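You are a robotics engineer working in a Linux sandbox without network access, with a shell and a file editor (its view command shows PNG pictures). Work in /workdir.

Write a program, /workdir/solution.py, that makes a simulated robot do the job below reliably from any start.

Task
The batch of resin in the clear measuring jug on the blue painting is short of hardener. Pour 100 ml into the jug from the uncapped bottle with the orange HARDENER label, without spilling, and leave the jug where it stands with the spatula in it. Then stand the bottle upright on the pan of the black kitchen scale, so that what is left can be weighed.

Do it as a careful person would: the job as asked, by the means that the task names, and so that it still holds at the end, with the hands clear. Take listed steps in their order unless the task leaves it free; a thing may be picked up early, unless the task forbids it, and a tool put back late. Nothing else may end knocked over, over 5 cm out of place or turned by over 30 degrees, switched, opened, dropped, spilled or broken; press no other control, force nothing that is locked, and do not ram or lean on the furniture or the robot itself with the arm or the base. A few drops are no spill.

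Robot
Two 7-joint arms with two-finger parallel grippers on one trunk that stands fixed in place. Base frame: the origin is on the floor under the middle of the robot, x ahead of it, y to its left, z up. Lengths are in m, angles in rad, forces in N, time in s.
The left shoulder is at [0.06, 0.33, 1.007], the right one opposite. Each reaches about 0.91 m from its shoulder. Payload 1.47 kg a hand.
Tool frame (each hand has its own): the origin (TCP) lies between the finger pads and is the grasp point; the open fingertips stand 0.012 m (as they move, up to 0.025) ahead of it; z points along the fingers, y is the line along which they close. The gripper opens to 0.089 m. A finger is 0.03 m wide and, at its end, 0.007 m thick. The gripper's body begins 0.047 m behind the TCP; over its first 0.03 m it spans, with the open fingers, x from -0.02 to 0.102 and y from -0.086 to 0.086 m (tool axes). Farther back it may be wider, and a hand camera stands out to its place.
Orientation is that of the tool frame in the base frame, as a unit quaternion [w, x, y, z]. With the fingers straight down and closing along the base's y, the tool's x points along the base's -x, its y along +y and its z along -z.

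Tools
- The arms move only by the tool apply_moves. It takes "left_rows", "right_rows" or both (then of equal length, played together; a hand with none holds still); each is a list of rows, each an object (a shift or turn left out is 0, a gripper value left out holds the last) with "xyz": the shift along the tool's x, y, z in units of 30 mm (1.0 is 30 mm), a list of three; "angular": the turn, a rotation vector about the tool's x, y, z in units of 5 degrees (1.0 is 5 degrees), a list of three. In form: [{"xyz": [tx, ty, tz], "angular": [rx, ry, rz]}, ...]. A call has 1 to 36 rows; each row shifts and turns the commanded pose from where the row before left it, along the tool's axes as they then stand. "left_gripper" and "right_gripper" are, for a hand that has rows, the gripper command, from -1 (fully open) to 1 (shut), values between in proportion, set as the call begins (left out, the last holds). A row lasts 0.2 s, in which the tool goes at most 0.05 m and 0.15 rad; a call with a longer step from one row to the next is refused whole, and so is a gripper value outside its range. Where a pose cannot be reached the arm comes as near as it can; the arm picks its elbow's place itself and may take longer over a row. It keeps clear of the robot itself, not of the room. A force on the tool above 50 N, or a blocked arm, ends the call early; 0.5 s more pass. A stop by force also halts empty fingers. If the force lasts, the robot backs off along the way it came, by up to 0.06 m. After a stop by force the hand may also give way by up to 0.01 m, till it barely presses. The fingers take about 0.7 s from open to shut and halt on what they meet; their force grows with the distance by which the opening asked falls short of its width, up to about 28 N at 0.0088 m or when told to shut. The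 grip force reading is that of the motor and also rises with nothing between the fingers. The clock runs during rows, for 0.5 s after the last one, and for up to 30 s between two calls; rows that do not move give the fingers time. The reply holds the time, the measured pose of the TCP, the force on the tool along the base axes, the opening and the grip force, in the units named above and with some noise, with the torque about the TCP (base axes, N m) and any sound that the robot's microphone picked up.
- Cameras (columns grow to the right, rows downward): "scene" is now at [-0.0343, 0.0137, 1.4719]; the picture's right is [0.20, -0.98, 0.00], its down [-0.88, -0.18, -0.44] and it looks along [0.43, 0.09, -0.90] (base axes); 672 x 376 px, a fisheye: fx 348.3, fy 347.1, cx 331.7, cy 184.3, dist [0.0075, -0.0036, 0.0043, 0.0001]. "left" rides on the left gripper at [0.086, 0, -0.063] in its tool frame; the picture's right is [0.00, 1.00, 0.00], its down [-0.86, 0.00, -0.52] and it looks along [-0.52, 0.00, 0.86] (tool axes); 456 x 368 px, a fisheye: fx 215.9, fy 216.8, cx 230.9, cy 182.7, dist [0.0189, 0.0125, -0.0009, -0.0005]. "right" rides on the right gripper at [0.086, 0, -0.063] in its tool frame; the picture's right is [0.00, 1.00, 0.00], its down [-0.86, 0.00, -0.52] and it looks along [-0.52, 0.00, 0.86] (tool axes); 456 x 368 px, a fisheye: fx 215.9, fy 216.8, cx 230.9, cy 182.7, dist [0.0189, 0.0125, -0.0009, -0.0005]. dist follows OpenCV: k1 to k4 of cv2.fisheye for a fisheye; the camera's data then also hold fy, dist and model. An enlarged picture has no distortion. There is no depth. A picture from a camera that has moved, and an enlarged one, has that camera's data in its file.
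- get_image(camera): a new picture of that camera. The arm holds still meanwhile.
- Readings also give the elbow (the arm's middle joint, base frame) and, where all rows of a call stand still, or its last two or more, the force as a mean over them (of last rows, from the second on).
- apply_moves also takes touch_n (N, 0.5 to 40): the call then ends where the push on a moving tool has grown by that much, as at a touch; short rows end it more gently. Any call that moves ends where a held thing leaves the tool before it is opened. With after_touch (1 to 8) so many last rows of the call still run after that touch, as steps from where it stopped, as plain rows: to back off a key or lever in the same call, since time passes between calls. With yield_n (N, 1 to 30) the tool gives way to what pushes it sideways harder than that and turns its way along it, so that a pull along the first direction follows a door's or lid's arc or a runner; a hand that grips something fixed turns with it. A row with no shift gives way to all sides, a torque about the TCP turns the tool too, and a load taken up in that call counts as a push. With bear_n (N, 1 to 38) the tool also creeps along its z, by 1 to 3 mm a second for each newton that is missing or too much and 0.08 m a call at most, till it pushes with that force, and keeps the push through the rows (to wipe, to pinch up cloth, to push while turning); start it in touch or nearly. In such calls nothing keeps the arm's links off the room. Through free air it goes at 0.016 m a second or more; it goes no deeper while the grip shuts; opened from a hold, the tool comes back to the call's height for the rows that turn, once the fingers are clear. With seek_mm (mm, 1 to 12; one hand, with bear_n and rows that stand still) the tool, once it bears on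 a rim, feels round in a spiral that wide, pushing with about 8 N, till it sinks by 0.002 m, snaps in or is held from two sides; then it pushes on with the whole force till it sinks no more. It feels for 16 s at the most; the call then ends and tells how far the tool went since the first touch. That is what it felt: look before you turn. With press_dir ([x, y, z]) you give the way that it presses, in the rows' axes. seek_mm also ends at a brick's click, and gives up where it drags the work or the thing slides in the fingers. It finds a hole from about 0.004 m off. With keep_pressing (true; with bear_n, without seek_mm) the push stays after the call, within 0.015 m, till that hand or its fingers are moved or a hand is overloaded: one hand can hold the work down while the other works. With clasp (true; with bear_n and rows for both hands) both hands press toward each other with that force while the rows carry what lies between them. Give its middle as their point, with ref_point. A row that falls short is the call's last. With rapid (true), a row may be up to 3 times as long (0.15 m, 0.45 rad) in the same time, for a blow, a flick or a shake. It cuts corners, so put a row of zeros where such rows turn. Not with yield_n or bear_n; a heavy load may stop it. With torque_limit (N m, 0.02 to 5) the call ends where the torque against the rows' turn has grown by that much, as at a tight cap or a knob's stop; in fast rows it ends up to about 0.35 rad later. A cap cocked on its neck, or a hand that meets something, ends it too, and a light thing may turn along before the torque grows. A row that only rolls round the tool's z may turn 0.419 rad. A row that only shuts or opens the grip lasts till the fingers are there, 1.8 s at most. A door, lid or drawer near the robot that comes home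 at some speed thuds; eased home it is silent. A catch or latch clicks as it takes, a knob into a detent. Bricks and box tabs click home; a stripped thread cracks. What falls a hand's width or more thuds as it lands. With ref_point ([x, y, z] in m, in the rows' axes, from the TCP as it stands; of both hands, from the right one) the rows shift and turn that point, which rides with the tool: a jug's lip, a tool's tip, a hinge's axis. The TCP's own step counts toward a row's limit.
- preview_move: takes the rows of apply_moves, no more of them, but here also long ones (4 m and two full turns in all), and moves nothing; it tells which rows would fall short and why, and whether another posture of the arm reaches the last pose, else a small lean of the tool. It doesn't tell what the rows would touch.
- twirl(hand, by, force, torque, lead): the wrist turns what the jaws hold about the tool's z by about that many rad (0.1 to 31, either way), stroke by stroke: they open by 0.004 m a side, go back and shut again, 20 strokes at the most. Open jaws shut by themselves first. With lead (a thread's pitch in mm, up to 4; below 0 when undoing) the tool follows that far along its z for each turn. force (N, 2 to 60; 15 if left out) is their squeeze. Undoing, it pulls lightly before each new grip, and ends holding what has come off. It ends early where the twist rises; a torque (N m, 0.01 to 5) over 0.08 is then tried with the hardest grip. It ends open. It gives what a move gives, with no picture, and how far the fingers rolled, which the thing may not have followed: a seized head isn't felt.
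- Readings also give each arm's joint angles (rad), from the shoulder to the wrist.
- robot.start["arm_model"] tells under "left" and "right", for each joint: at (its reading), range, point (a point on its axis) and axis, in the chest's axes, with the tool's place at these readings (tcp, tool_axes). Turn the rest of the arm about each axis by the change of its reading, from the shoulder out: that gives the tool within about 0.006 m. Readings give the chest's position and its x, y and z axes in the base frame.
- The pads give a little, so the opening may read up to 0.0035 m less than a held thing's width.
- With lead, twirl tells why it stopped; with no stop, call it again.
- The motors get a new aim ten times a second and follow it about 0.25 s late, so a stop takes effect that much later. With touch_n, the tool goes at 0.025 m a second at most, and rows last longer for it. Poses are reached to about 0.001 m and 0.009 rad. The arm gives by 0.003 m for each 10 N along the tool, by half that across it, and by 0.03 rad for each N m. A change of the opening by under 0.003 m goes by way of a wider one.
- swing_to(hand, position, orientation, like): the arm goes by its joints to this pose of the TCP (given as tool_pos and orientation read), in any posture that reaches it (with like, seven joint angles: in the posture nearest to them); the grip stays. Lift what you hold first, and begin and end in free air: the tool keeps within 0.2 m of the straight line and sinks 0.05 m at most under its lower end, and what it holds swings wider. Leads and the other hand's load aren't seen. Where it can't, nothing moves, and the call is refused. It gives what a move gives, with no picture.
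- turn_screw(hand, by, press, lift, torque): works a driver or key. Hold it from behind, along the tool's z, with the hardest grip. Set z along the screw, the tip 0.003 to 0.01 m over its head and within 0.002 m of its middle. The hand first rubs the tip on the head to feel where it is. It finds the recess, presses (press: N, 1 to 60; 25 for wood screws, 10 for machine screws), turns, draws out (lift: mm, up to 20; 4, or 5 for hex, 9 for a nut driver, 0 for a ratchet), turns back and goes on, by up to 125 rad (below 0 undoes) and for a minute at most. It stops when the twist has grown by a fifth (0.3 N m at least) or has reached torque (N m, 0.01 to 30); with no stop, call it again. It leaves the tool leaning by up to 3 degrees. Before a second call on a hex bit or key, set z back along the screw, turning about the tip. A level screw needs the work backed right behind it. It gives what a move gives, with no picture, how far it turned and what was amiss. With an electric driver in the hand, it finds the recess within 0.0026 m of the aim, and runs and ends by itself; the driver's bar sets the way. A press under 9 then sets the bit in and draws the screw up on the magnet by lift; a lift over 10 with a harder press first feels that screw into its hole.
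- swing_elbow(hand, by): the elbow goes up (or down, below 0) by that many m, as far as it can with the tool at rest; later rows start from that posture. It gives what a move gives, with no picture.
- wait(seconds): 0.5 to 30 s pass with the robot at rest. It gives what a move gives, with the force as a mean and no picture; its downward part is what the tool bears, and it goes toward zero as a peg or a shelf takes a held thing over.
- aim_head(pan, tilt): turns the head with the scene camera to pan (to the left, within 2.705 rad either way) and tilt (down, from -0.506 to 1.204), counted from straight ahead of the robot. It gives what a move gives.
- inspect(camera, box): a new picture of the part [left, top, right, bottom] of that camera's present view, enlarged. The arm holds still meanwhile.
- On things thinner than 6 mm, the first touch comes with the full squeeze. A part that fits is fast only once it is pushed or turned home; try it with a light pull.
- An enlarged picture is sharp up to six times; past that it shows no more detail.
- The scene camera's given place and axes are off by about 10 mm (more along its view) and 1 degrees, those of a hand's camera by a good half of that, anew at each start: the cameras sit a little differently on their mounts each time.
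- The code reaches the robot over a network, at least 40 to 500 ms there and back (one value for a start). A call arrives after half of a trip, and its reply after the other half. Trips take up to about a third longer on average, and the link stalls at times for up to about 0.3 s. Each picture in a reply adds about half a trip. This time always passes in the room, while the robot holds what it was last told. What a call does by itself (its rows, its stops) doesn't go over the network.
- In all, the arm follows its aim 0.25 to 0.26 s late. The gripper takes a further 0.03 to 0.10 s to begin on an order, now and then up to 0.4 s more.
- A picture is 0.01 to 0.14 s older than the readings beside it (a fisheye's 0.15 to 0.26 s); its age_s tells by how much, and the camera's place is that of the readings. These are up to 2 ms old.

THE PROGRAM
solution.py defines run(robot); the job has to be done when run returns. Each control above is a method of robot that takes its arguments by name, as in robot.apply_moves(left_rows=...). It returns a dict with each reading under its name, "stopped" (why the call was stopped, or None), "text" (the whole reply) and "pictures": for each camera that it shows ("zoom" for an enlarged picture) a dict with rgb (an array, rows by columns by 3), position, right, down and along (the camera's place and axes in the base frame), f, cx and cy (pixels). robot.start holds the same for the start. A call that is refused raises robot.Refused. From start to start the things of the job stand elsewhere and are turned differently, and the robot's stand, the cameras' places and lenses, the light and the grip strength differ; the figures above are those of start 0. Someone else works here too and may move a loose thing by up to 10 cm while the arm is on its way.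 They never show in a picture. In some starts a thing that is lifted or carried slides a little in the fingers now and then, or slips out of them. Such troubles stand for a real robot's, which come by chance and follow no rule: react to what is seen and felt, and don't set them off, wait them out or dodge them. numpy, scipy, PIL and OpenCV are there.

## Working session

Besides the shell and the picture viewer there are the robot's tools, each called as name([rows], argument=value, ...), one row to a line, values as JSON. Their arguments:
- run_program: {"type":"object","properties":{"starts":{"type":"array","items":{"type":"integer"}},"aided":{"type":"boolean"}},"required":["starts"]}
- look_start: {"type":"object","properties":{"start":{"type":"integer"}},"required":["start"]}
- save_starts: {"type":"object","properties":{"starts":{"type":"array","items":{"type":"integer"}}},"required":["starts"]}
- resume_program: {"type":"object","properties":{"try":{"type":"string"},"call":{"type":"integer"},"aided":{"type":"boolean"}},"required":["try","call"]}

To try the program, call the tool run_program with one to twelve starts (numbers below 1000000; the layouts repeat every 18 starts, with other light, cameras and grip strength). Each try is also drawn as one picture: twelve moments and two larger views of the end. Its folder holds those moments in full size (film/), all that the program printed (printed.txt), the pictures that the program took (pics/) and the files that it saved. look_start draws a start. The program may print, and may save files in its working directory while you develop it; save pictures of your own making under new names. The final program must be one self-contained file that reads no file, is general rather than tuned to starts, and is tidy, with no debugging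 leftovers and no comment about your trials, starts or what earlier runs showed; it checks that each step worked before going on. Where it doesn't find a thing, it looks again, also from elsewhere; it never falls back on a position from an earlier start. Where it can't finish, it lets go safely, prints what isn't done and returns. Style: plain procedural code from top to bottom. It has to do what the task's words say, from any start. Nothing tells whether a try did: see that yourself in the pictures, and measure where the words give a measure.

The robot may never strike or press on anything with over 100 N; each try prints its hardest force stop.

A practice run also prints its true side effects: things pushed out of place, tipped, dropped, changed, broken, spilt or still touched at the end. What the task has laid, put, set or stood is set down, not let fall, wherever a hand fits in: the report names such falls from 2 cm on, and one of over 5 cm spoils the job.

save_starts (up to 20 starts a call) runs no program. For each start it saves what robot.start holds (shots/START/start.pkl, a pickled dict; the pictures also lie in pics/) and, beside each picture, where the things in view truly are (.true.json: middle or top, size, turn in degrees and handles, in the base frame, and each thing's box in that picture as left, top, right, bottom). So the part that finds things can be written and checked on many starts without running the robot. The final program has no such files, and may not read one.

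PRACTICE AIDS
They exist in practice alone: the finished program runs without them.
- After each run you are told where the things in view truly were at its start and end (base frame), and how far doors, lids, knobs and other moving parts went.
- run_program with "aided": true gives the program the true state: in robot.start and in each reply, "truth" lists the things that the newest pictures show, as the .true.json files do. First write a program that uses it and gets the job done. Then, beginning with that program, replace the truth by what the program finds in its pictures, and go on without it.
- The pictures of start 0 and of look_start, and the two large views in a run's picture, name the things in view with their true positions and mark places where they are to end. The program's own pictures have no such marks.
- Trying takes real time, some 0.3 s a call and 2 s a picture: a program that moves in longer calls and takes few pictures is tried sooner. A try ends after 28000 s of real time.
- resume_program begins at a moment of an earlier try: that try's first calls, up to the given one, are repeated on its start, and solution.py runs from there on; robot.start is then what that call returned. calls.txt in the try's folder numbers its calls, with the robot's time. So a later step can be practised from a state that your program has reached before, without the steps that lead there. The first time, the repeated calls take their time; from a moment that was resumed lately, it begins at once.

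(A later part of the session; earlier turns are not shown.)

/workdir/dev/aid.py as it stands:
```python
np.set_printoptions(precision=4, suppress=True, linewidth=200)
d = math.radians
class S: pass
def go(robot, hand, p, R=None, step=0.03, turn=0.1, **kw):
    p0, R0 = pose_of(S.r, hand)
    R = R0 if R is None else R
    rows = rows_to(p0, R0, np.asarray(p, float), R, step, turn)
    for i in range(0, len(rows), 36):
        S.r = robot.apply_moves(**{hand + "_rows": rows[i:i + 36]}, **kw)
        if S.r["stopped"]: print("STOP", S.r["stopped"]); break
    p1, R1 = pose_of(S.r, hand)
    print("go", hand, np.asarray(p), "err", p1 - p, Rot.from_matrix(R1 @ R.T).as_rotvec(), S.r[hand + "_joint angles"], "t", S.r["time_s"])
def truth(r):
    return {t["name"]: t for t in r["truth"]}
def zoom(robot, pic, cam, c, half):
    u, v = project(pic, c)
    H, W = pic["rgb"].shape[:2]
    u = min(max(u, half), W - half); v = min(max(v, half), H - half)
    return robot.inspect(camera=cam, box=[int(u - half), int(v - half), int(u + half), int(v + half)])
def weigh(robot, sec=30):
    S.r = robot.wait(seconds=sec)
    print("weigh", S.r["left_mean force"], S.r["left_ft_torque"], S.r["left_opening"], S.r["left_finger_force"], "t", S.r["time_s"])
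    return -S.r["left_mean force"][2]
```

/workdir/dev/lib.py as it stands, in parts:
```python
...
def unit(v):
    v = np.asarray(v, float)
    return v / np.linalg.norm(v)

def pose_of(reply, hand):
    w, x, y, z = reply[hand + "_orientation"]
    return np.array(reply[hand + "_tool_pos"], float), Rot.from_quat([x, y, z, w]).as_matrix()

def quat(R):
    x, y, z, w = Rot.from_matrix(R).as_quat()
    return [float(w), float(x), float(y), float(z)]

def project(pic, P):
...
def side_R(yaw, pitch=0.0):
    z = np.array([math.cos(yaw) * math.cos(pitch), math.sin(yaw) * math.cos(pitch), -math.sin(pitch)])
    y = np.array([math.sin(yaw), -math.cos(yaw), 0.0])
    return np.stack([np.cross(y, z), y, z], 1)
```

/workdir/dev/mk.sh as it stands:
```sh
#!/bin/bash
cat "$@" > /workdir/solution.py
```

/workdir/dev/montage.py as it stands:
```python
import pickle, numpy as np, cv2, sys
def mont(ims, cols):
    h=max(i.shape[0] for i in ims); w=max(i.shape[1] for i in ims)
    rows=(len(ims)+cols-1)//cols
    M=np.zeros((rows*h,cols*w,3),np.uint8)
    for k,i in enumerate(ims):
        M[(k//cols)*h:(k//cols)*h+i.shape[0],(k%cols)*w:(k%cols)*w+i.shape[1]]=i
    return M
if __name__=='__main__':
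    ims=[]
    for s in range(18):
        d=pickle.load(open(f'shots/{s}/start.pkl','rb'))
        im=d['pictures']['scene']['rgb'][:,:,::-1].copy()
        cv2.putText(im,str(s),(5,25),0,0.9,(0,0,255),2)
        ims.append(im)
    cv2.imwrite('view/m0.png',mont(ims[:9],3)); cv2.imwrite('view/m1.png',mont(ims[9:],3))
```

```bash
cd /workdir; for r in $(ls -d runs/* | tail -4); do echo $r; grep -E "HAND|STOP" $r/printed.txt; done
```

```text
runs/004_start0
HAND moved [0. 0. 0.]
HAND open (array([-0.0021,  0.0003, -0.009 ]), 0, 72.0) 0.0888 0.1 17.3 None
HAND shut (array([-0.0022,  0.0004, -0.0082]), 0, 72.0) 0.0685 27.7 19.9 None
HAND 0.01 (array([-0.0021,  0.0008, -0.008 ]), 0, 72.0) 0.0685 28.0 21.6 None
HAND 0.03 (array([-0.0018,  0.0004, -0.0092]), 0, 72.0) 0.0685 27.9 23.8 None
HAND 0.06 (array([-0.002 , -0.0002, -0.0085]), 0, 72.0) 0.0685 28.2 26.2 None
HAND 0.12 (array([-0.0025, -0.0002, -0.009 ]), 0, 72.0) 0.0685 27.7 29.7 None
HAND wait (array([-0.0024, -0.0001, -0.0087]), 0, 72.0) 0.0685 27.7 50.8 None
HAND side (array([-0.0027, -0.0002, -0.0084]), 0, 72.0) 0.0685 27.6 54.2 None
HAND fast (array([-0.0023,  0.0004, -0.0087]), 0, 72.0) 0.0685 28.1 56.3 None
HAND fast up (array([-0.002 ,  0.0006, -0.0094]), 0, 72.0) 0.0685 27.6 58.5 None
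HAND w 3.65
runs/004_start1
HAND moved [0. 0. 0.]
HAND open (array([ 0.0006, -0.0011, -0.0102]), 0, 72.0) 0.0887 0.1 16.2 None
HAND shut (array([ 0.0013, -0.0006, -0.0107]), 0, 72.0) 0.0683 20.6 18.5 None
HAND 0.01 (array([ 0.001 , -0.0009, -0.0099]), 0, 72.0) 0.0683 21.0 19.8 None
HAND 0.03 (array([ 0.0014, -0.0006, -0.0105]), 0, 72.0) 0.0683 20.9 21.7 None
HAND 0.06 (array([ 0.0044, -0.0019, -0.0689]), 3, 65.0) 0.0553 20.9 23.7 None
HAND 0.12 (array([ 0.0037,  0.0001, -0.0944]), 1, 65.0) 0.0304 20.9 26.9 None
HAND wait (array([ 0.0039, -0.0008, -0.0941]), 1, 65.0) 0.0304 21.4 47.7 None
HAND side (array([ 0.0033, -0.0003, -0.0988]), 1, 65.0) 0.0304 21.0 51.5 None
HAND fast (array([ 0.003 , -0.0007, -0.0984]), 1, 65.0) 0.0304 20.4 53.9 None
HAND fast up (array([ 0.0031, -0.0004, -0.0989]), 1, 65.0) 0.0304 21.0 55.5 None
HAND w 3.69
runs/004_start18
HAND moved [0. 0. 0.]
HAND open (array([ 0.0017,  0.0005, -0.0088]), 0, 72.0) 0.0888 0.0 16.5 None
HAND shut (array([ 0.0018, -0.0009, -0.0077]), 0, 72.0) 0.0683 28.0 18.5 None
HAND 0.01 (array([ 0.0004, -0.0005, -0.0188]), 0, 71.0) 0.0683 27.7 20.7 None
HAND 0.03 (array([-0.0001,  0.    , -0.0197]), 0, 71.0) 0.0683 27.5 23.1 None
HAND 0.06 (array([-0.0001,  0.    , -0.0196]), 0, 71.0) 0.0683 27.9 25.4 None
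HAND 0.12 (array([ 0.0001,  0.0003, -0.0195]), 0, 71.0) 0.0683 27.4 28.8 None
HAND wait (array([ 0.0002,  0.0003, -0.0191]), 0, 71.0) 0.0683 27.2 49.6 None
HAND side (array([ 0.0007, -0.0001, -0.0191]), 0, 71.0) 0.0683 28.5 52.7 None
HAND fast (array([ 0.0006,  0.    , -0.0192]), 0, 71.0) 0.0683 27.7 54.3 None
HAND fast up (array([-0.0004, -0.0001, -0.0208]), 0, 67.0) 0.0674 28.0 56.5 None
HAND w 3.7
runs/004_start2
HAND moved [0. 0. 0.]
HAND open (array([ 0.0009,  0.0024, -0.0098]), 0, 97.0) 0.0887 0.0 16.9 None
HAND shut (array([ 0.0002,  0.0003, -0.0104]), 0, 95.0) 0.0671 28.5 19.4 None
HAND 0.01 (array([-0.0001, -0.0005, -0.0077]), 0, 95.0) 0.0671 27.7 20.8 None
HAND 0.03 (array([ 0.    , -0.0002, -0.0097]), 0, 95.0) 0.0671 28.4 22.9 None
HAND 0.06 (array([ 0.0401, -0.0075, -0.0734]), 7, 100.0) 0.0293 0.9 25.6 None
STOP stopped in row 1 (left hand): the held thing left the tool; the commanded pose is now the measured one
HAND 0.12 (array([ 0.0437, -0.0124, -0.067 ]), 10, 100.0) 0.0 21.5 26.9 None
HAND wait (array([ 0.0438, -0.0124, -0.0669]), 10, 100.0) 0.0 22.6 47.9 None
STOP stopped in row 3 (left hand): the held thing left the tool; the commanded pose is now the measured one
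HAND side (array([ 0.0372, -0.0228, -0.0714]), 6, 100.0) 0.0 20.5 49.4 None
HAND fast (array([ 0.03  , -0.0056, -0.1278]), 0, 100.0) 0.0 21.1 50.9 None
HAND fast up (array([ 0.0283, -0.0063, -0.2099]), 0, 100.0) 0.0 20.6 53.0 None
HAND w 0.01
```

```bash
cd /workdir; cat >> dev/aid.py <<'E'
import builtins
_log = open("log.txt", "a")
def print(*a):
    builtins.print(*a, file=_log, flush=True)
def inhand(robot, tag):
    r = robot.get_image(camera="left")
    t = truth(r).get("hardener bottle")
    p, R = pose_of(S.r, "left")
    print("HAND", tag, None if t is None else (np.round((np.array(t["centre"]) - p) * 1000, 1).tolist(), t["foot_top_z"][0], t["tilt"], t["yaw"]), S.r["left_opening"], S.r["left_finger_force"], S.r["left_ft_force"], S.r["time_s"], [l for l in S.r["text"].split("\n") if "sound" in l or "hear" in l], S.r["stopped"])
E
cat > dev/e4.py <<'E'
def run(robot):
    S.r = robot.start
    T = truth(S.r)
    b = np.array(T["hardener bottle"]["centre"]); b[2] = 0.86
    go(robot, "right", [0.3, -0.38, 1.3])
    R = side_R(d(-30), d(18))
    f = unit(R[:, 2] * [1, 1, 0])
    g = b + [0, 0, 0.10]
    S.r = robot.swing_to(hand="left", position=list(g - 0.12 * f + [0, 0, 0.2]), orientation=quat(R), like=[0.8, -0.2, 0, 2.2, -1.8, 0.6, 2.1])
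    go(robot, "left", g - 0.12 * f + [0, 0, 0.04])
    b2 = np.array(truth(robot.get_image(camera="left"))["hardener bottle"]["centre"]); b2[2] = 0.86
    print("HAND moved", b2 - b)
    g = b2 + [0, 0, 0.10]
    go(robot, "left", g - 0.12 * f + [0, 0, 0.04])
    go(robot, "left", g, touch_n=5)
    inhand(robot, "open")
    S.r = robot.apply_moves(left_rows=[{}] * 5, left_gripper=1)
    inhand(robot, "shut")
    for dz in (0.005, 0.01, 0.015, 0.02, 0.025, 0.03, 0.035, 0.04, 0.045, 0.05, 0.06, 0.07, 0.09, 0.12):
        go(robot, "left", g + [0, 0, dz], step=0.005)
        inhand(robot, dz)
        if S.r["left_opening"] < 0.06: break
    robot.aim_head(pan=2.0, tilt=0)
E
dev/mk.sh dev/lib.py dev/aid.py dev/e4.py
```

```text
(no output)
```

run_program(starts=[1,2,19,5], aided=true)

```text
start 1: the program ran to its end; ended at 40 s after 38 calls; force stops 0; side effects: hardener bottle is still touched; picture: runs/005_start1/film.png
truly, at the start (base frame, m): hardener bottle middle [0.515, -0.123, 0.951], turned 72.0 degrees; measuring jug middle [0.491, 0.341, 1.009], turned -90.0 degrees; kitchen scale pan top [0.488, -0.37, 0.878], turned -90.0 degrees; silicone spatula middle [0.526, 0.312, 1.048], turned -106.0 degrees; mixing cup middle [0.4, -0.2, 0.906], turned -90.0 degrees; stand cup middle [0.399, 0.127, 0.89], turned -70.0 degrees
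truly, at the end (base frame, m): hardener bottle middle [0.515, -0.124, 1.069], turned 74.0 degrees; measuring jug middle [0.491, 0.341, 1.009], turned -90.0 degrees; kitchen scale pan top [0.488, -0.37, 0.878], turned -90.0 degrees; mixing cup middle [0.62, -0.1, 0.906], turned -90.0 degrees; mixing cup middle [0.4, -0.2, 0.906], turned -90.0 degrees; notched spreader middle [0.421, -0.046, 0.861], turned -98.0 degrees; mixing cup middle [0.655, 0.023, 0.906], turned -90.0 degrees; microfibre cloth middle [0.664, -0.228, 0.863], its own corners [[0.603, -0.163, 0.863], [0.601, -0.283, 0.866], [0.721, -0.292, 0.863], [0.723, -0.171, 0.863]], 100% lying open; kitchen scale middle [0.47, -0.37, 0.869], turned -90.0 degrees; heat gun switch middle [0.77, -0.256, 0.916], slid to 0.0 (shut 0.0, open 0.012); stand cup middle [0.399, 0.127, 0.89], turned -70.0 degrees; stand cup middle [0.615, 0.145, 0.89], turned -10.0 degrees; lid middle [0.47, -0.55, 1.038], turned -115.0 degrees; heat gun middle [0.77, -0.255, 0.889], turned -90.0 degrees; fourth drawer middle [0.488, -0.05, 0.719], slid to 0.0 (shut 0.0, open 0.36); alcohol spray bottle trigger middle [0.88, -0.041, 1.04], turned to -0.0 degrees (shut 0.0, open 20.0)
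truly, parts that move: kitchen scale tare button slides from 0 (shut) to 2 (open) mm: -0 at the start, -0 to -0 on the way, -0 at the end; fourth drawer slides from 0 (shut) to 360 (open) mm: 0 at the start, 0 to 0 on the way, 0 at the end; heat gun switch slides from 0 (shut) to 12 (open) mm: 0 at the start, 0 to 0 on the way, 0 at the end; alcohol spray bottle trigger turns from 0 (shut) to 20 (open) degrees: -0 at the start, -0 to -0 on the way, -0 at the end

start 2: the program ran to its end; ended at 45 s after 38 calls; force stops 0; side effects: hardener bottle is still touched; picture: runs/005_start2/film.png
truly, at the start (base frame, m): hardener bottle middle [0.577, -0.136, 0.951], turned 97.0 degrees; measuring jug middle [0.541, 0.391, 1.009], turned -90.0 degrees; kitchen scale pan top [0.538, -0.32, 0.878], turned -90.0 degrees; mixing cup middle [0.45, -0.15, 0.906], turned -90.0 degrees; stand cup middle [0.449, 0.177, 0.89], turned -70.0 degrees
truly, at the end (base frame, m): hardener bottle middle [0.577, -0.135, 1.044], turned 101.0 degrees; measuring jug middle [0.541, 0.391, 1.009], turned -90.0 degrees; kitchen scale pan top [0.538, -0.32, 0.878], turned -90.0 degrees; mixing cup middle [0.67, -0.05, 0.906], turned -90.0 degrees; mixing cup middle [0.45, -0.15, 0.906], turned -90.0 degrees; microfibre cloth middle [0.714, -0.178, 0.863], its own corners [[0.653, -0.113, 0.863], [0.651, -0.233, 0.866], [0.771, -0.242, 0.863], [0.773, -0.121, 0.863]], 100% lying open; notched spreader middle [0.471, 0.004, 0.861], turned -98.0 degrees; kitchen scale middle [0.52, -0.32, 0.869], turned -90.0 degrees; heat gun switch middle [0.82, -0.206, 0.916], slid to 0.0 (shut 0.0, open 0.012); mixing cup middle [0.705, 0.073, 0.906], turned -90.0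 degrees; heat gun middle [0.82, -0.205, 0.889], turned -90.0 degrees; kitchen scale tare button middle [0.434, -0.375, 0.879], slid to -0.0 (shut 0.0, open 0.002); lid middle [0.52, -0.5, 1.038], turned -115.0 degrees; alcohol spray bottle trigger middle [0.93, 0.009, 1.04], turned to -0.0 degrees (shut 0.0, open 20.0); stand cup middle [0.449, 0.177, 0.89], turned -70.0 degrees; fourth drawer middle [0.538, 0.0, 0.719], slid to 0.0 (shut 0.0, open 0.36)
truly, parts that move: kitchen scale tare button slides from 0 (shut) to 2 (open) mm: -0 at the start, -0 to -0 on the way, -0 at the end; fourth drawer slides from 0 (shut) to 360 (open) mm: 0 at the start, 0 to 0 on the way, 0 at the end; heat gun switch slides from 0 (shut) to 12 (open) mm: 0 at the start, 0 to 0 on the way, 0 at the end; alcohol spray bottle trigger turns from 0 (shut) to 20 (open) degrees: -0 at the start, -0 to -0 on the way, -0 at the end

start 19: the program ran to its end; ended at 49 s after 38 calls; force stops 0; side effects: hardener bottle is still touched; picture: runs/005_start19/film.png
truly, at the start (base frame, m): hardener bottle middle [0.515, -0.123, 0.951], turned 72.0 degrees; measuring jug middle [0.491, 0.341, 1.009], turned -90.0 degrees; kitchen scale pan top [0.488, -0.37, 0.878], turned -90.0 degrees; silicone spatula middle [0.526, 0.312, 1.048], turned -106.0 degrees; mixing cup middle [0.4, -0.2, 0.906], turned -90.0 degrees; stand cup middle [0.399, 0.127, 0.89], turned -70.0 degrees; lid middle [0.47, -0.55, 1.038], turned -115.0 degrees
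truly, at the end (base frame, m): hardener bottle middle [0.515, -0.124, 1.072], turned 71.0 degrees; measuring jug middle [0.491, 0.341, 1.009], turned -90.0 degrees; kitchen scale pan top [0.488, -0.37, 0.878], turned -90.0 degrees; mixing cup middle [0.62, -0.1, 0.906], turned -90.0 degrees; mixing cup middle [0.4, -0.2, 0.906], turned -90.0 degrees; notched spreader middle [0.421, -0.046, 0.861], turned -98.0 degrees; mixing cup middle [0.655, 0.023, 0.906], turned -90.0 degrees; microfibre cloth middle [0.664, -0.228, 0.863], its own corners [[0.603, -0.163, 0.863], [0.601, -0.283, 0.866], [0.721, -0.292, 0.863], [0.723, -0.171, 0.863]], 100% lying open; kitchen scale middle [0.47, -0.37, 0.869], turned -90.0 degrees; heat gun switch middle [0.77, -0.256, 0.916], slid to 0.0 (shut 0.0, open 0.012); stand cup middle [0.399, 0.127, 0.89], turned -70.0 degrees; stand cup middle [0.615, 0.145, 0.89], turned -10.0 degrees; lid middle [0.47, -0.55, 1.038], turned -115.0 degrees; heat gun middle [0.77, -0.255, 0.889], turned -90.0 degrees; fourth drawer middle [0.488, -0.05, 0.719], slid to 0.0 (shut 0.0, open 0.36); alcohol spray bottle trigger middle [0.88, -0.041, 1.04], turned to -0.0 degrees (shut 0.0, open 20.0)
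truly, parts that move: kitchen scale tare button slides from 0 (shut) to 2 (open) mm: -0 at the start, -0 to -0 on the way, -0 at the end; fourth drawer slides from 0 (shut) to 360 (open) mm: 0 at the start, 0 to 0 on the way, 0 at the end; heat gun switch slides from 0 (shut) to 12 (open) mm: 0 at the start, 0 to 0 on the way, 0 at the end; alcohol spray bottle trigger turns from 0 (shut) to 20 (open) degrees: -0 at the start, -0 to -0 on the way, -0 at the end

start 5: the program ran to its end; ended at 45 s after 38 calls; force stops 0; side effects: hardener bottle is still touched; picture: runs/005_start5/film.png
truly, at the start (base frame, m): hardener bottle middle [0.56, -0.069, 0.951], turned 92.0 degrees; measuring jug middle [0.541, 0.391, 1.009], turned -90.0 degrees; kitchen scale pan top [0.538, -0.32, 0.878], turned -90.0 degrees; mixing cup middle [0.45, -0.15, 0.906], turned -90.0 degrees; stand cup middle [0.449, 0.177, 0.89], turned -70.0 degrees; silicone spatula middle [0.576, 0.362, 1.048], turned -106.0 degrees
truly, at the end (base frame, m): hardener bottle middle [0.56, -0.07, 1.071], turned 93.0 degrees; measuring jug middle [0.541, 0.391, 1.009], turned -90.0 degrees; kitchen scale pan top [0.538, -0.32, 0.878], turned -90.0 degrees; mixing cup middle [0.67, -0.05, 0.906], turned -90.0 degrees; mixing cup middle [0.45, -0.15, 0.906], turned -90.0 degrees; notched spreader middle [0.471, 0.004, 0.861], turned -98.0 degrees; mixing cup middle [0.705, 0.073, 0.906], turned -90.0 degrees; microfibre cloth middle [0.714, -0.178, 0.863], its own corners [[0.653, -0.113, 0.863], [0.651, -0.233, 0.866], [0.771, -0.242, 0.863], [0.773, -0.121, 0.863]], 100% lying open; stand cup middle [0.449, 0.177, 0.89], turned -70.0 degrees; kitchen scale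 middle [0.52, -0.32, 0.869], turned -90.0 degrees; heat gun switch middle [0.82, -0.206, 0.916], slid to 0.0 (shut 0.0, open 0.012); stand cup middle [0.665, 0.195, 0.89], turned -10.0 degrees; lid middle [0.52, -0.5, 1.038], turned -115.0 degrees; heat gun middle [0.82, -0.205, 0.889], turned -90.0 degrees; fourth drawer middle [0.538, 0.0, 0.719], slid to 0.0 (shut 0.0, open 0.36); alcohol spray bottle trigger middle [0.93, 0.009, 1.04], turned to -0.0 degrees (shut 0.0, open 20.0)
truly, parts that move: kitchen scale tare button slides from 0 (shut) to 2 (open) mm: -0 at the start, -0 to -0 on the way, -0 at the end; fourth drawer slides from 0 (shut) to 360 (open) mm: 0 at the start, 0 to 0 on the way, 0 at the end; heat gun switch slides from 0 (shut) to 12 (open) mm: 0 at the start, 0 to 0 on the way, 0 at the end; alcohol spray bottle trigger turns from 0 (shut) to 20 (open) degrees: -0 at the start, -0 to -0 on the way, -0 at the end
```

```bash
cd /workdir; for r in $(ls -d runs/* | tail -4); do echo $r; ls $r | tr '\n' ' '; grep -hE "HAND|STOP" $r/log.txt $r/*/log.txt 2>/dev/null; done
```

```text
runs/005_start1
calls.txt film film.png log.txt pics printed.txt solution.py HAND moved [0. 0. 0.]
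HAND open ([1.0, -1.5, -9.1], 0.86, 0, 72.0) 0.0887 0.0 [0.6, 1.3, 0.7] 16.1 [] None
HAND shut ([1.1, -1.0, -8.2], 0.86, 0, 72.0) 0.0679 20.6 [0.2, -0.6, 0.2] 18.4 [] None
HAND 0.005 ([1.1, -0.8, -8.7], 0.862, 0, 72.0) 0.0675 20.9 [0.6, 0.3, -3.8] 19.6 [] None
HAND 0.01 ([2.0, -0.6, -11.9], 0.868, 1, 74.0) 0.0673 19.8 [-1.0, -0.4, -2.9] 20.8 [] None
HAND 0.015 ([1.0, -1.0, -11.6], 0.87, 1, 74.0) 0.0673 20.1 [0.6, 0.6, -3.1] 21.8 [] None
HAND 0.02 ([1.2, -0.7, -12.8], 0.875, 1, 74.0) 0.0673 19.8 [-0.4, 0.3, -4.3] 23.0 [] None
HAND 0.025 ([1.7, -0.8, -11.8], 0.881, 1, 74.0) 0.0673 19.1 [0.0, 0.4, -3.7] 24.3 [] None
HAND 0.03 ([2.0, -0.3, -11.9], 0.886, 1, 74.0) 0.0673 19.4 [-0.3, -0.3, -3.4] 25.3 [] None
HAND 0.035 ([0.9, -0.9, -12.2], 0.891, 1, 74.0) 0.0673 20.0 [0.6, 0.2, -4.1] 26.6 [] None
HAND 0.04 ([1.1, -0.8, -11.7], 0.895, 1, 74.0) 0.0673 20.3 [0.2, 0.4, -4.0] 27.6 [] None
HAND 0.045 ([1.2, -0.1, -11.8], 0.9, 1, 74.0) 0.0673 19.3 [0.3, -0.1, -4.1] 28.8 [] None
HAND 0.05 ([1.7, -0.6, -12.0], 0.906, 1, 74.0) 0.0673 19.6 [-0.3, 0.1, -4.4] 30.0 [] None
HAND 0.06 ([1.0, -0.4, -12.3], 0.916, 1, 74.0) 0.0673 20.2 [0.1, 0.3, -4.0] 31.5 [] None
HAND 0.07 ([0.8, -0.8, -12.4], 0.925, 1, 74.0) 0.0673 19.6 [0.3, 0.1, -3.2] 32.7 [] None
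HAND 0.09 ([1.0, -1.0, -11.5], 0.946, 1, 74.0) 0.0673 19.7 [-0.1, 0.3, -3.1] 34.5 [] None
HAND 0.12 ([1.4, -0.6, -12.0], 0.977, 1, 74.0) 0.0673 19.5 [-1.0, -0.6, -3.8] 36.7 [] None
runs/005_start19
calls.txt film film.png log.txt pics printed.txt solution.py HAND moved [0. 0. 0.]
HAND open ([-0.2, 2.0, -9.2], 0.86, 0, 72.0) 0.0888 0.0 [0.0, -0.2, -0.1] 17.2 [] None
HAND shut ([-0.4, 0.6, -8.9], 0.86, 0, 71.0) 0.0681 27.9 [-0.2, 0.7, 0.7] 19.9 [] None
HAND 0.005 ([0.1, 0.5, -8.0], 0.863, 0, 71.0) 0.0681 27.4 [0.3, -0.5, -3.8] 21.5 [] None
HAND 0.01 ([-0.9, 0.6, -8.6], 0.871, 0, 71.0) 0.0681 27.8 [0.5, -0.4, -3.4] 23.3 [] None
HAND 0.015 ([-0.3, 0.2, -9.0], 0.875, 0, 71.0) 0.0681 27.6 [-0.6, 0.0, -3.5] 24.8 [] None
HAND 0.02 ([-0.1, 0.4, -9.6], 0.88, 0, 71.0) 0.0681 27.1 [0.8, 0.4, -4.4] 26.4 [] None
HAND 0.025 ([0.0, 0.3, -9.9], 0.884, 0, 71.0) 0.0681 27.4 [0.8, -0.1, -3.1] 27.9 [] None
HAND 0.03 ([0.5, 0.4, -8.4], 0.89, 0, 71.0) 0.0681 27.7 [0.1, -0.2, -3.8] 29.8 [] None
HAND 0.035 ([-0.8, 0.6, -9.2], 0.894, 0, 71.0) 0.0681 28.0 [-0.4, -0.1, -4.5] 31.4 [] None
HAND 0.04 ([-0.4, 0.1, -9.7], 0.898, 0, 71.0) 0.0681 27.6 [0.1, 0.1, -4.0] 32.9 [] None
HAND 0.045 ([-0.9, 0.7, -9.4], 0.903, 0, 71.0) 0.0681 28.0 [0.7, 0.0, -4.2] 34.8 [] None
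HAND 0.05 ([-0.8, 0.1, -8.7], 0.909, 0, 71.0) 0.0681 27.8 [0.6, -1.1, -3.7] 36.6 [] None
HAND 0.06 ([-0.7, 0.3, -9.5], 0.921, 0, 71.0) 0.0681 28.1 [-0.1, -0.1, -4.8] 38.6 [] None
HAND 0.07 ([-0.1, -0.1, -8.5], 0.929, 0, 71.0) 0.0681 27.6 [0.1, 0.7, -4.2] 40.3 [] None
HAND 0.09 ([-0.3, 0.3, -9.3], 0.948, 0, 71.0) 0.0681 27.7 [-0.2, -0.3, -4.0] 42.6 [] None
HAND 0.12 ([-0.3, 0.1, -10.0], 0.981, 0, 71.0) 0.0681 27.5 [-0.3, -0.1, -3.5] 45.5 [] None
runs/005_start2
calls.txt film film.png log.txt pics printed.txt solution.py HAND moved [0. 0. 0.]
HAND open ([0.0, 2.6, -9.9], 0.86, 0, 97.0) 0.0887 0.1 [0.1, 0.6, -0.9] 16.8 [] None
HAND shut ([-0.3, 0.2, -9.1], 0.86, 0, 97.0) 0.0687 28.5 [0.9, 1.6, 2.5] 19.3 [] None
HAND 0.005 ([0.3, 0.4, -8.2], 0.861, 0, 97.0) 0.0687 27.7 [0.3, -1.0, -4.5] 20.6 [] None
HAND 0.01 ([-0.7, 0.6, -9.1], 0.872, 0, 97.0) 0.0687 28.4 [-0.5, 0.6, -4.4] 22.8 [] None
HAND 0.015 ([-0.5, 0.0, -9.8], 0.874, 0, 97.0) 0.0687 28.1 [-0.3, 0.0, -4.8] 24.0 [] None
HAND 0.02 ([-0.9, 0.6, -8.8], 0.877, 0, 97.0) 0.0687 28.2 [1.0, 0.1, -2.7] 25.3 [] None
HAND 0.025 ([-0.7, 1.3, -35.4], 0.859, 2, 101.0) 0.0686 12.6 [-0.6, 0.1, 1.2] 26.8 [] None
HAND 0.03 ([-1.1, 1.7, -35.4], 0.859, 2, 101.0) 0.0686 28.0 [0.7, 0.2, 1.7] 28.0 [] None
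HAND 0.035 ([-1.3, 1.5, -34.9], 0.869, 2, 101.0) 0.0686 27.8 [-0.3, 0.1, -3.7] 30.2 [] None
HAND 0.04 ([-1.2, 1.7, -35.3], 0.872, 2, 101.0) 0.0686 27.4 [-0.7, -1.0, -3.9] 31.7 [] None
HAND 0.045 ([-1.2, 1.6, -35.1], 0.877, 2, 101.0) 0.0686 27.1 [-0.1, -0.2, -3.9] 33.1 [] None
HAND 0.05 ([-1.4, 1.5, -35.5], 0.882, 2, 101.0) 0.0686 27.4 [1.5, -0.1, -3.5] 34.4 [] None
HAND 0.06 ([-1.3, 2.0, -35.0], 0.89, 2, 101.0) 0.0686 27.6 [0.0, 0.0, -2.9] 35.9 [] None
HAND 0.07 ([-0.5, 2.0, -35.1], 0.902, 2, 101.0) 0.0686 28.0 [0.3, -0.2, -4.0] 38.3 [] None
HAND 0.09 ([-0.4, 1.4, -35.5], 0.922, 2, 101.0) 0.0686 27.3 [0.2, -0.5, -2.9] 40.2 [] None
HAND 0.12 ([-0.4, 1.2, -34.9], 0.951, 2, 101.0) 0.0686 27.5 [-0.5, -0.1, -4.6] 42.4 [] None
runs/005_start5
calls.txt film film.png log.txt pics printed.txt solution.py HAND moved [0. 0. 0.]
HAND open ([0.2, -0.5, -9.2], 0.86, 0, 92.0) 0.089 0.1 [0.3, -0.2, 0.4] 17.3 [] None
HAND shut ([0.4, -0.1, -9.3], 0.86, 0, 93.0) 0.0692 28.0 [0.5, 0.4, 0.3] 19.9 [] None
HAND 0.005 ([1.1, -0.5, -9.3], 0.864, 0, 93.0) 0.0692 27.9 [1.3, 0.8, -3.9] 21.2 [] None
HAND 0.01 ([1.2, -0.2, -8.3], 0.87, 0, 93.0) 0.0692 28.2 [0.8, 0.3, -3.6] 22.8 [] None
HAND 0.015 ([0.3, -0.6, -9.1], 0.875, 0, 93.0) 0.0692 28.3 [0.7, -0.1, -3.4] 24.2 [] None
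HAND 0.02 ([0.9, 0.1, -8.4], 0.88, 0, 93.0) 0.0692 28.3 [-0.4, -0.1, -4.3] 25.5 [] None
HAND 0.025 ([0.1, -0.7, -8.0], 0.885, 0, 93.0) 0.0692 27.8 [-0.3, -0.2, -3.4] 27.1 [] None
HAND 0.03 ([0.2, -0.5, -9.0], 0.889, 0, 93.0) 0.0692 27.7 [-0.7, 0.7, -3.4] 28.6 [] None
HAND 0.035 ([1.0, -0.3, -9.2], 0.895, 0, 93.0) 0.0692 27.8 [-0.1, 0.4, -3.8] 30.2 [] None
HAND 0.04 ([0.4, 0.2, -8.4], 0.899, 0, 93.0) 0.0692 28.5 [0.5, 1.1, -3.0] 31.6 [] None
HAND 0.045 ([1.2, -0.8, -9.4], 0.905, 0, 93.0) 0.0692 28.1 [-0.3, -0.3, -3.8] 33.1 [] None
HAND 0.05 ([0.3, -0.5, -8.4], 0.909, 0, 93.0) 0.0692 27.4 [0.6, 0.3, -3.7] 34.5 [] None
HAND 0.06 ([0.6, -0.9, -9.3], 0.92, 0, 93.0) 0.0692 27.9 [0.2, -0.3, -3.9] 36.3 [] None
HAND 0.07 ([1.2, -0.8, -10.1], 0.929, 0, 93.0) 0.0692 27.7 [-0.5, 0.5, -3.6] 37.9 [] None
HAND 0.09 ([0.0, -0.1, -8.6], 0.949, 0, 93.0) 0.0692 28.0 [0.3, -0.1, -4.0] 39.9 [] None
HAND 0.12 ([0.6, -0.6, -9.3], 0.98, 0, 93.0) 0.0692 28.1 [0.7, 0.1, -4.3] 42.4 [] None
```

```bash
cd /workdir; cat > dev/e5.py <<'E'
def run(robot):
    S.r = robot.start
    T = truth(S.r)
    b = np.array(T["hardener bottle"]["centre"]); b[2] = 0.86
    out = {}
    go(robot, "right", [0.3, -0.38, 1.3])
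    R = side_R(d(-10), d(5))
    f = unit(R[:, 2] * [1, 1, 0])
    S.r = robot.swing_to(hand="left", position=list(b - 0.2 * f + [0, 0, 0.25]), orientation=quat(R), like=[0.8, -0.2, 0, 2.2, -1.8, 0.6, 2.1])
    go(robot, "left", b - 0.2 * f + [0, 0, 0.13])
    pic = robot.get_image(camera="left")["pictures"]["left"]
    out["bottle"] = zoom(robot, pic, "left", b + [0, 0, 0.095], 80)["pictures"]["zoom"]
    out["b"] = b
    go(robot, "left", b - 0.2 * f + [0, 0, 0.3])
    # side view of the left gripper from the right hand
    go(robot, "left", [0.55, 0.1, 1.2], side_R(0, 0))
    pl = pose_of(S.r, "left")
    Rr = side_R(d(90), d(-20))
    S.r = robot.swing_to(hand="right", position=[0.45, -0.22, 1.15], orientation=quat(Rr))
    pic = robot.get_image(camera="right")["pictures"]["right"]
    out["grip"] = zoom(robot, pic, "right", [0.44, 0.1, 1.22], 100)["pictures"]["zoom"]
    out["pl"] = pl
    pickle.dump(out, open("out.pkl", "wb"))
E
dev/mk.sh dev/lib.py dev/aid.py dev/e5.py
```

```text
(no output)
```

run_program(starts=[7], aided=true)

```text
start 7: the program crashed; ended at 14 s after 8 calls; force stops 0; side effects: none; picture: runs/006_start7/film.png
truly, at the start (base frame, m): hardener bottle middle [0.553, 0.055, 0.951], turned -101.0 degrees; measuring jug middle [0.491, 0.391, 1.009], turned -89.0 degrees; kitchen scale pan top [0.488, -0.32, 0.878], turned -90.0 degrees; silicone spatula middle [0.526, 0.362, 1.048], turned -106.0 degrees; stand cup middle [0.399, 0.177, 0.89], turned -70.0 degrees; mixing cup middle [0.4, -0.15, 0.906], turned -90.0 degrees
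truly, at the end (base frame, m): hardener bottle middle [0.553, 0.055, 0.951], turned -101.0 degrees; measuring jug middle [0.491, 0.391, 1.009], turned -89.0 degrees; kitchen scale pan top [0.488, -0.32, 0.878], turned -90.0 degrees; silicone spatula middle [0.526, 0.362, 1.048], turned -106.0 degrees; mixing cup middle [0.655, 0.073, 0.906], turned -90.0 degrees; stand cup middle [0.615, 0.195, 0.89], turned -10.0 degrees; lid middle [0.47, -0.5, 1.038], turned -115.0 degrees; mixing cup middle [0.62, -0.05, 0.906], turned -90.0 degrees; stand cup middle [0.399, 0.177, 0.89], turned -70.0 degrees; notched spreader middle [0.421, 0.004, 0.861], turned -98.0 degrees; alcohol spray bottle trigger middle [0.88, 0.009, 1.04], turned to -0.0 degrees (shut 0.0, open 20.0); stir stick middle [0.857, 0.153, 0.937], turned -98.0 degrees; mixing cup middle [0.4, -0.15, 0.906], turned -90.0 degrees; resin bottle middle [0.47, -0.5, 0.951], turned -115.0 degrees; kitchen scale tare button middle [0.384, -0.375, 0.879], slid to -0.0 (shut 0.0, open 0.002); stir stick middle [0.896, 0.124, 0.937], turned 23.0 degrees
truly, parts that move: kitchen scale tare button slides from 0 (shut) to 2 (open) mm: -0 at the start, -0 to -0 on the way, -0 at the end; fourth drawer slides from 0 (shut) to 360 (open) mm: 0 at the start, 0 to 0 on the way, 0 at the end; alcohol spray bottle trigger turns from 0 (shut) to 20 (open) degrees: -0 at the start, -0 to -0 on the way, -0 at the end
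Traceback (most recent call last):
  File "solution.py", line 95, in run
    S.r = robot.swing_to(hand="right", position=[0.45, -0.22, 1.15], orientation=quat(Rr))
          ~~~~~~~~~~~~~~^^^^^^^^^^^^^^^^^^^^^^^^^^^^^^^^^^^^^^^^^^^^^^^^^^^^^^^^^^^^^^^^^^
Refused: it found no way there; nothing moved
```

```bash
cd /workdir; cat > dev/v5.py <<'E'
from lib import *
from montage import mont
import glob
o=pickle.load(open(sorted(glob.glob('/workdir/runs/*/out.pkl'))[-1],'rb'))
def up(pic,k):
    p=dict(pic); p['rgb']=cv2.resize(pic['rgb'],None,fx=k,fy=k,interpolation=cv2.INTER_CUBIC); p['f']=pic['f']*k; p['cx']=(pic['cx']+.5)*k-.5; p['cy']=(pic['cy']+.5)*k-.5; return p
def plane(pic,o,a,b,ra,rb,res):
    A,B=np.meshgrid(np.arange(*ra,res),np.arange(rb[1],rb[0],-res))
    uv=project(pic,o+A[...,None]*a+B[...,None]*b).astype(np.float32)
    im=cv2.remap(pic['rgb'][:,:,::-1],uv[...,0],uv[...,1],cv2.INTER_CUBIC).copy()
    for x in np.arange(math.ceil(ra[0]/.02)*.02,ra[1],.02):
        for y in np.arange(math.ceil(rb[0]/.02)*.02,rb[1],.02):
            c=(int((x-ra[0])/res),int((rb[1]-y)/res)); cv2.drawMarker(im,c,(0,0,255) if abs(x)<1e-6 or abs(y)<1e-6 else (255,255,0),cv2.MARKER_CROSS,5)
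    return im
if __name__=='__main__':
    p,R=o['pl']
    im1=plane(o['grip'],p,R[:,2],R[:,0],(-.3,.05),(-.12,.14),.0004)
    z=o['bottle']; r=unit(np.cross(o['b']-z['position'],[0,0,1]))
    im2=plane(z,o['b'],r,np.array([0,0,1.]),(-.06,.06),(-.04,.22),.0004)
    cv2.imwrite('/workdir/view/a.png',np.hstack([im1,im2])); print(z['position']-o['b'], o['grip']['position']-p)
E
cd dev; python3 v5.py
```

```text
Traceback (most recent call last):
  File "/workdir/dev/v5.py", line 4, in <module>
    o=pickle.load(open(sorted(glob.glob('/workdir/runs/*/out.pkl'))[-1],'rb'))
                       ~~~~~~~~~~~~~~~~~~~~~~~~~~~~~~~~~~~~~~~~~~~~^^^^
IndexError: list index out of range
```

View /workdir/view/a.png

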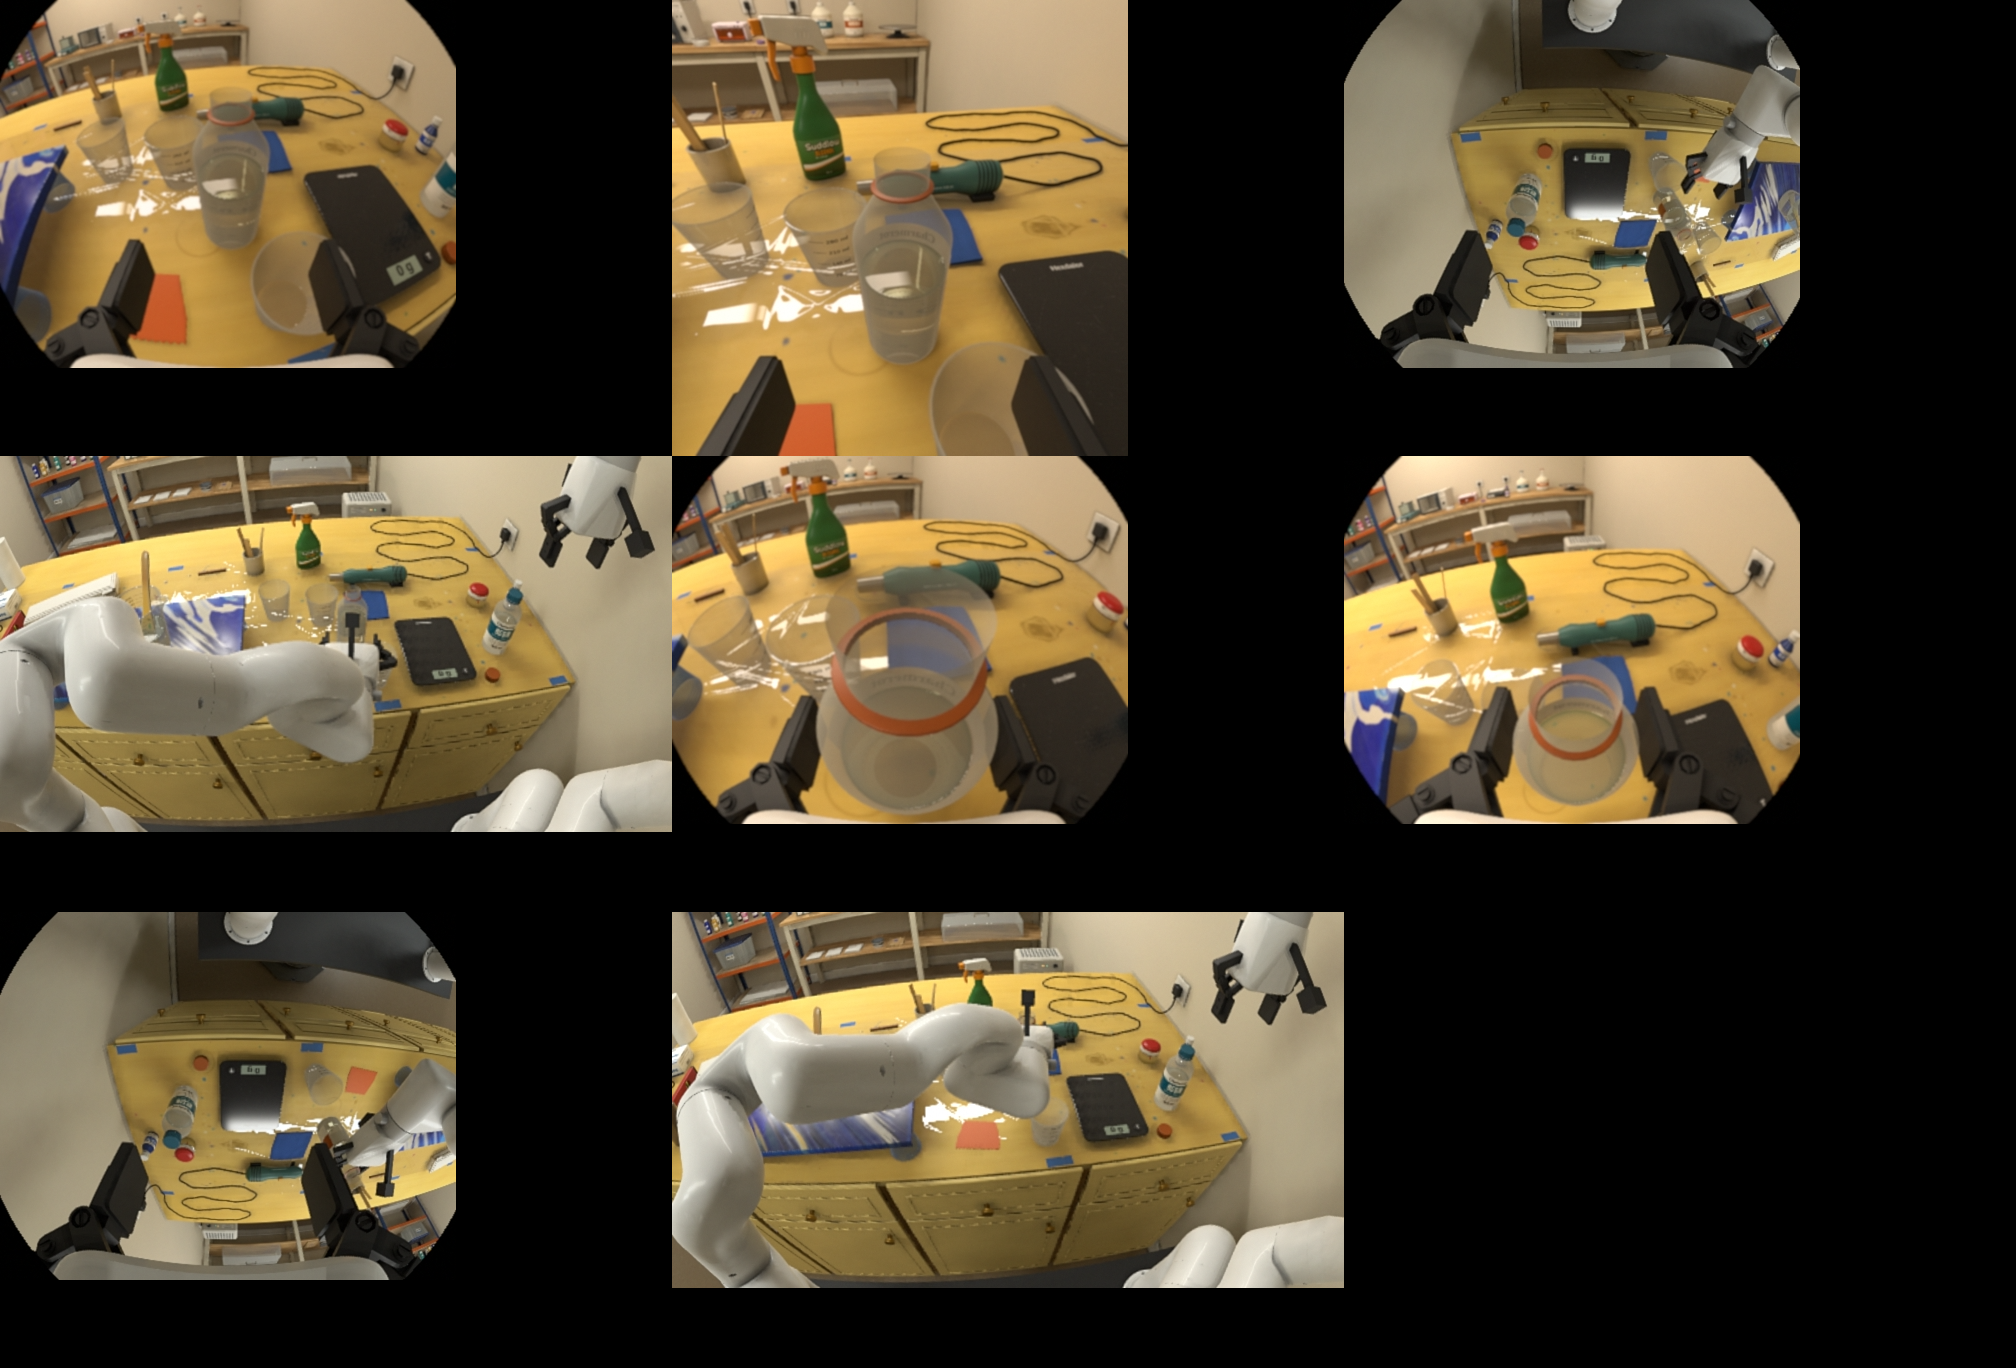

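```bash
cd /workdir; cat > dev/e5.py <<'E'
def run(robot):
    S.r = robot.start
    T = truth(S.r)
    b = np.array(T["hardener bottle"]["centre"]); b[2] = 0.86
    out = {}
    go(robot, "right", [0.3, -0.38, 1.3])
    p, R = pose_of(S.r, "left")
    go(robot, "left", [0.42, 0.1, 1.28], Rot.from_euler("z", -77, degrees=True).as_matrix() @ Rot.from_euler("x", 15, degrees=True).as_matrix() @ R)
    out["pl"] = pose_of(S.r, "left")
    robot.aim_head(pan=0.23, tilt=0.3)
    pic = robot.get_image(camera="scene")["pictures"]["scene"]
    out["grip"] = zoom(robot, pic, "scene", out["pl"][0] - 0.1 * out["pl"][1][:, 2], 140)["pictures"]["zoom"]
    R = side_R(d(-30), d(5))
    f = unit(R[:, 2] * [1, 1, 0])
    S.r = robot.swing_to(hand="left", position=list(b - 0.17 * f + [0, 0, 0.25]), orientation=quat(R), like=[0.8, -0.2, 0, 2.2, -1.8, 0.6, 2.1])
    go(robot, "left", b - 0.17 * f + [0, 0, 0.13])
    pic = robot.get_image(camera="left")["pictures"]["left"]
    out["bottle"] = zoom(robot, pic, "left", b + [0, 0, 0.095], 90)["pictures"]["zoom"]
    out["b"] = b
    pickle.dump(out, open("out.pkl", "wb"))
    robot.aim_head(pan=2.0, tilt=0)
E
dev/mk.sh dev/lib.py dev/aid.py dev/e5.py
```

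```text
(no output)
```

run_program(starts=[5], aided=true)

```text
start 5: the program ran to its end; ended at 22 s after 10 calls; force stops 0; side effects: none; picture: runs/007_start5/film.png
truly, at the start (base frame, m): hardener bottle middle [0.56, -0.069, 0.951], turned 92.0 degrees; measuring jug middle [0.541, 0.391, 1.009], turned -90.0 degrees; kitchen scale pan top [0.538, -0.32, 0.878], turned -90.0 degrees; mixing cup middle [0.45, -0.15, 0.906], turned -90.0 degrees; stand cup middle [0.449, 0.177, 0.89], turned -70.0 degrees; silicone spatula middle [0.576, 0.362, 1.048], turned -106.0 degrees
truly, at the end (base frame, m): hardener bottle middle [0.56, -0.069, 0.951], turned 92.0 degrees; measuring jug middle [0.541, 0.391, 1.009], turned -90.0 degrees; kitchen scale pan top [0.538, -0.32, 0.878], turned -90.0 degrees; notched spreader middle [0.471, 0.004, 0.861], turned -98.0 degrees; mixing cup middle [0.45, -0.15, 0.906], turned -90.0 degrees; stand cup middle [0.449, 0.177, 0.89], turned -70.0 degrees; mixing cup middle [0.67, -0.05, 0.906], turned -90.0 degrees; fourth drawer middle [0.538, 0.0, 0.719], slid to 0.0 (shut 0.0, open 0.36); mixing cup middle [0.705, 0.073, 0.906], turned -90.0 degrees; stand cup middle [0.665, 0.195, 0.89], turned -10.0 degrees; lid middle [0.52, -0.5, 1.038], turned -115.0 degrees; kitchen scale middle [0.52, -0.32, 0.869], turned -90.0 degrees; microfibre cloth middle [0.714, -0.178, 0.863], its own corners [[0.653, -0.113, 0.863], [0.651, -0.233, 0.866], [0.771, -0.242, 0.863], [0.773, -0.121, 0.863]], 100% lying open; silicone spatula middle [0.576, 0.362, 1.048], turned -106.0 degrees; kitchen scale tare button middle [0.434, -0.375, 0.879], slid to -0.0 (shut 0.0, open 0.002); resin bottle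 middle [0.52, -0.5, 0.951], turned -115.0 degrees
truly, parts that move: kitchen scale tare button slides from 0 (shut) to 2 (open) mm: -0 at the start, -0 to -0 on the way, -0 at the end; fourth drawer slides from 0 (shut) to 360 (open) mm: 0 at the start, 0 to 0 on the way, 0 at the end
```

```bash
cd /workdir/dev; rm ../view/a.png; python3 v5.py
```

```text
[-0.1944  0.1088  0.2246] [-0.4024 -0.0791  0.266 ]
```

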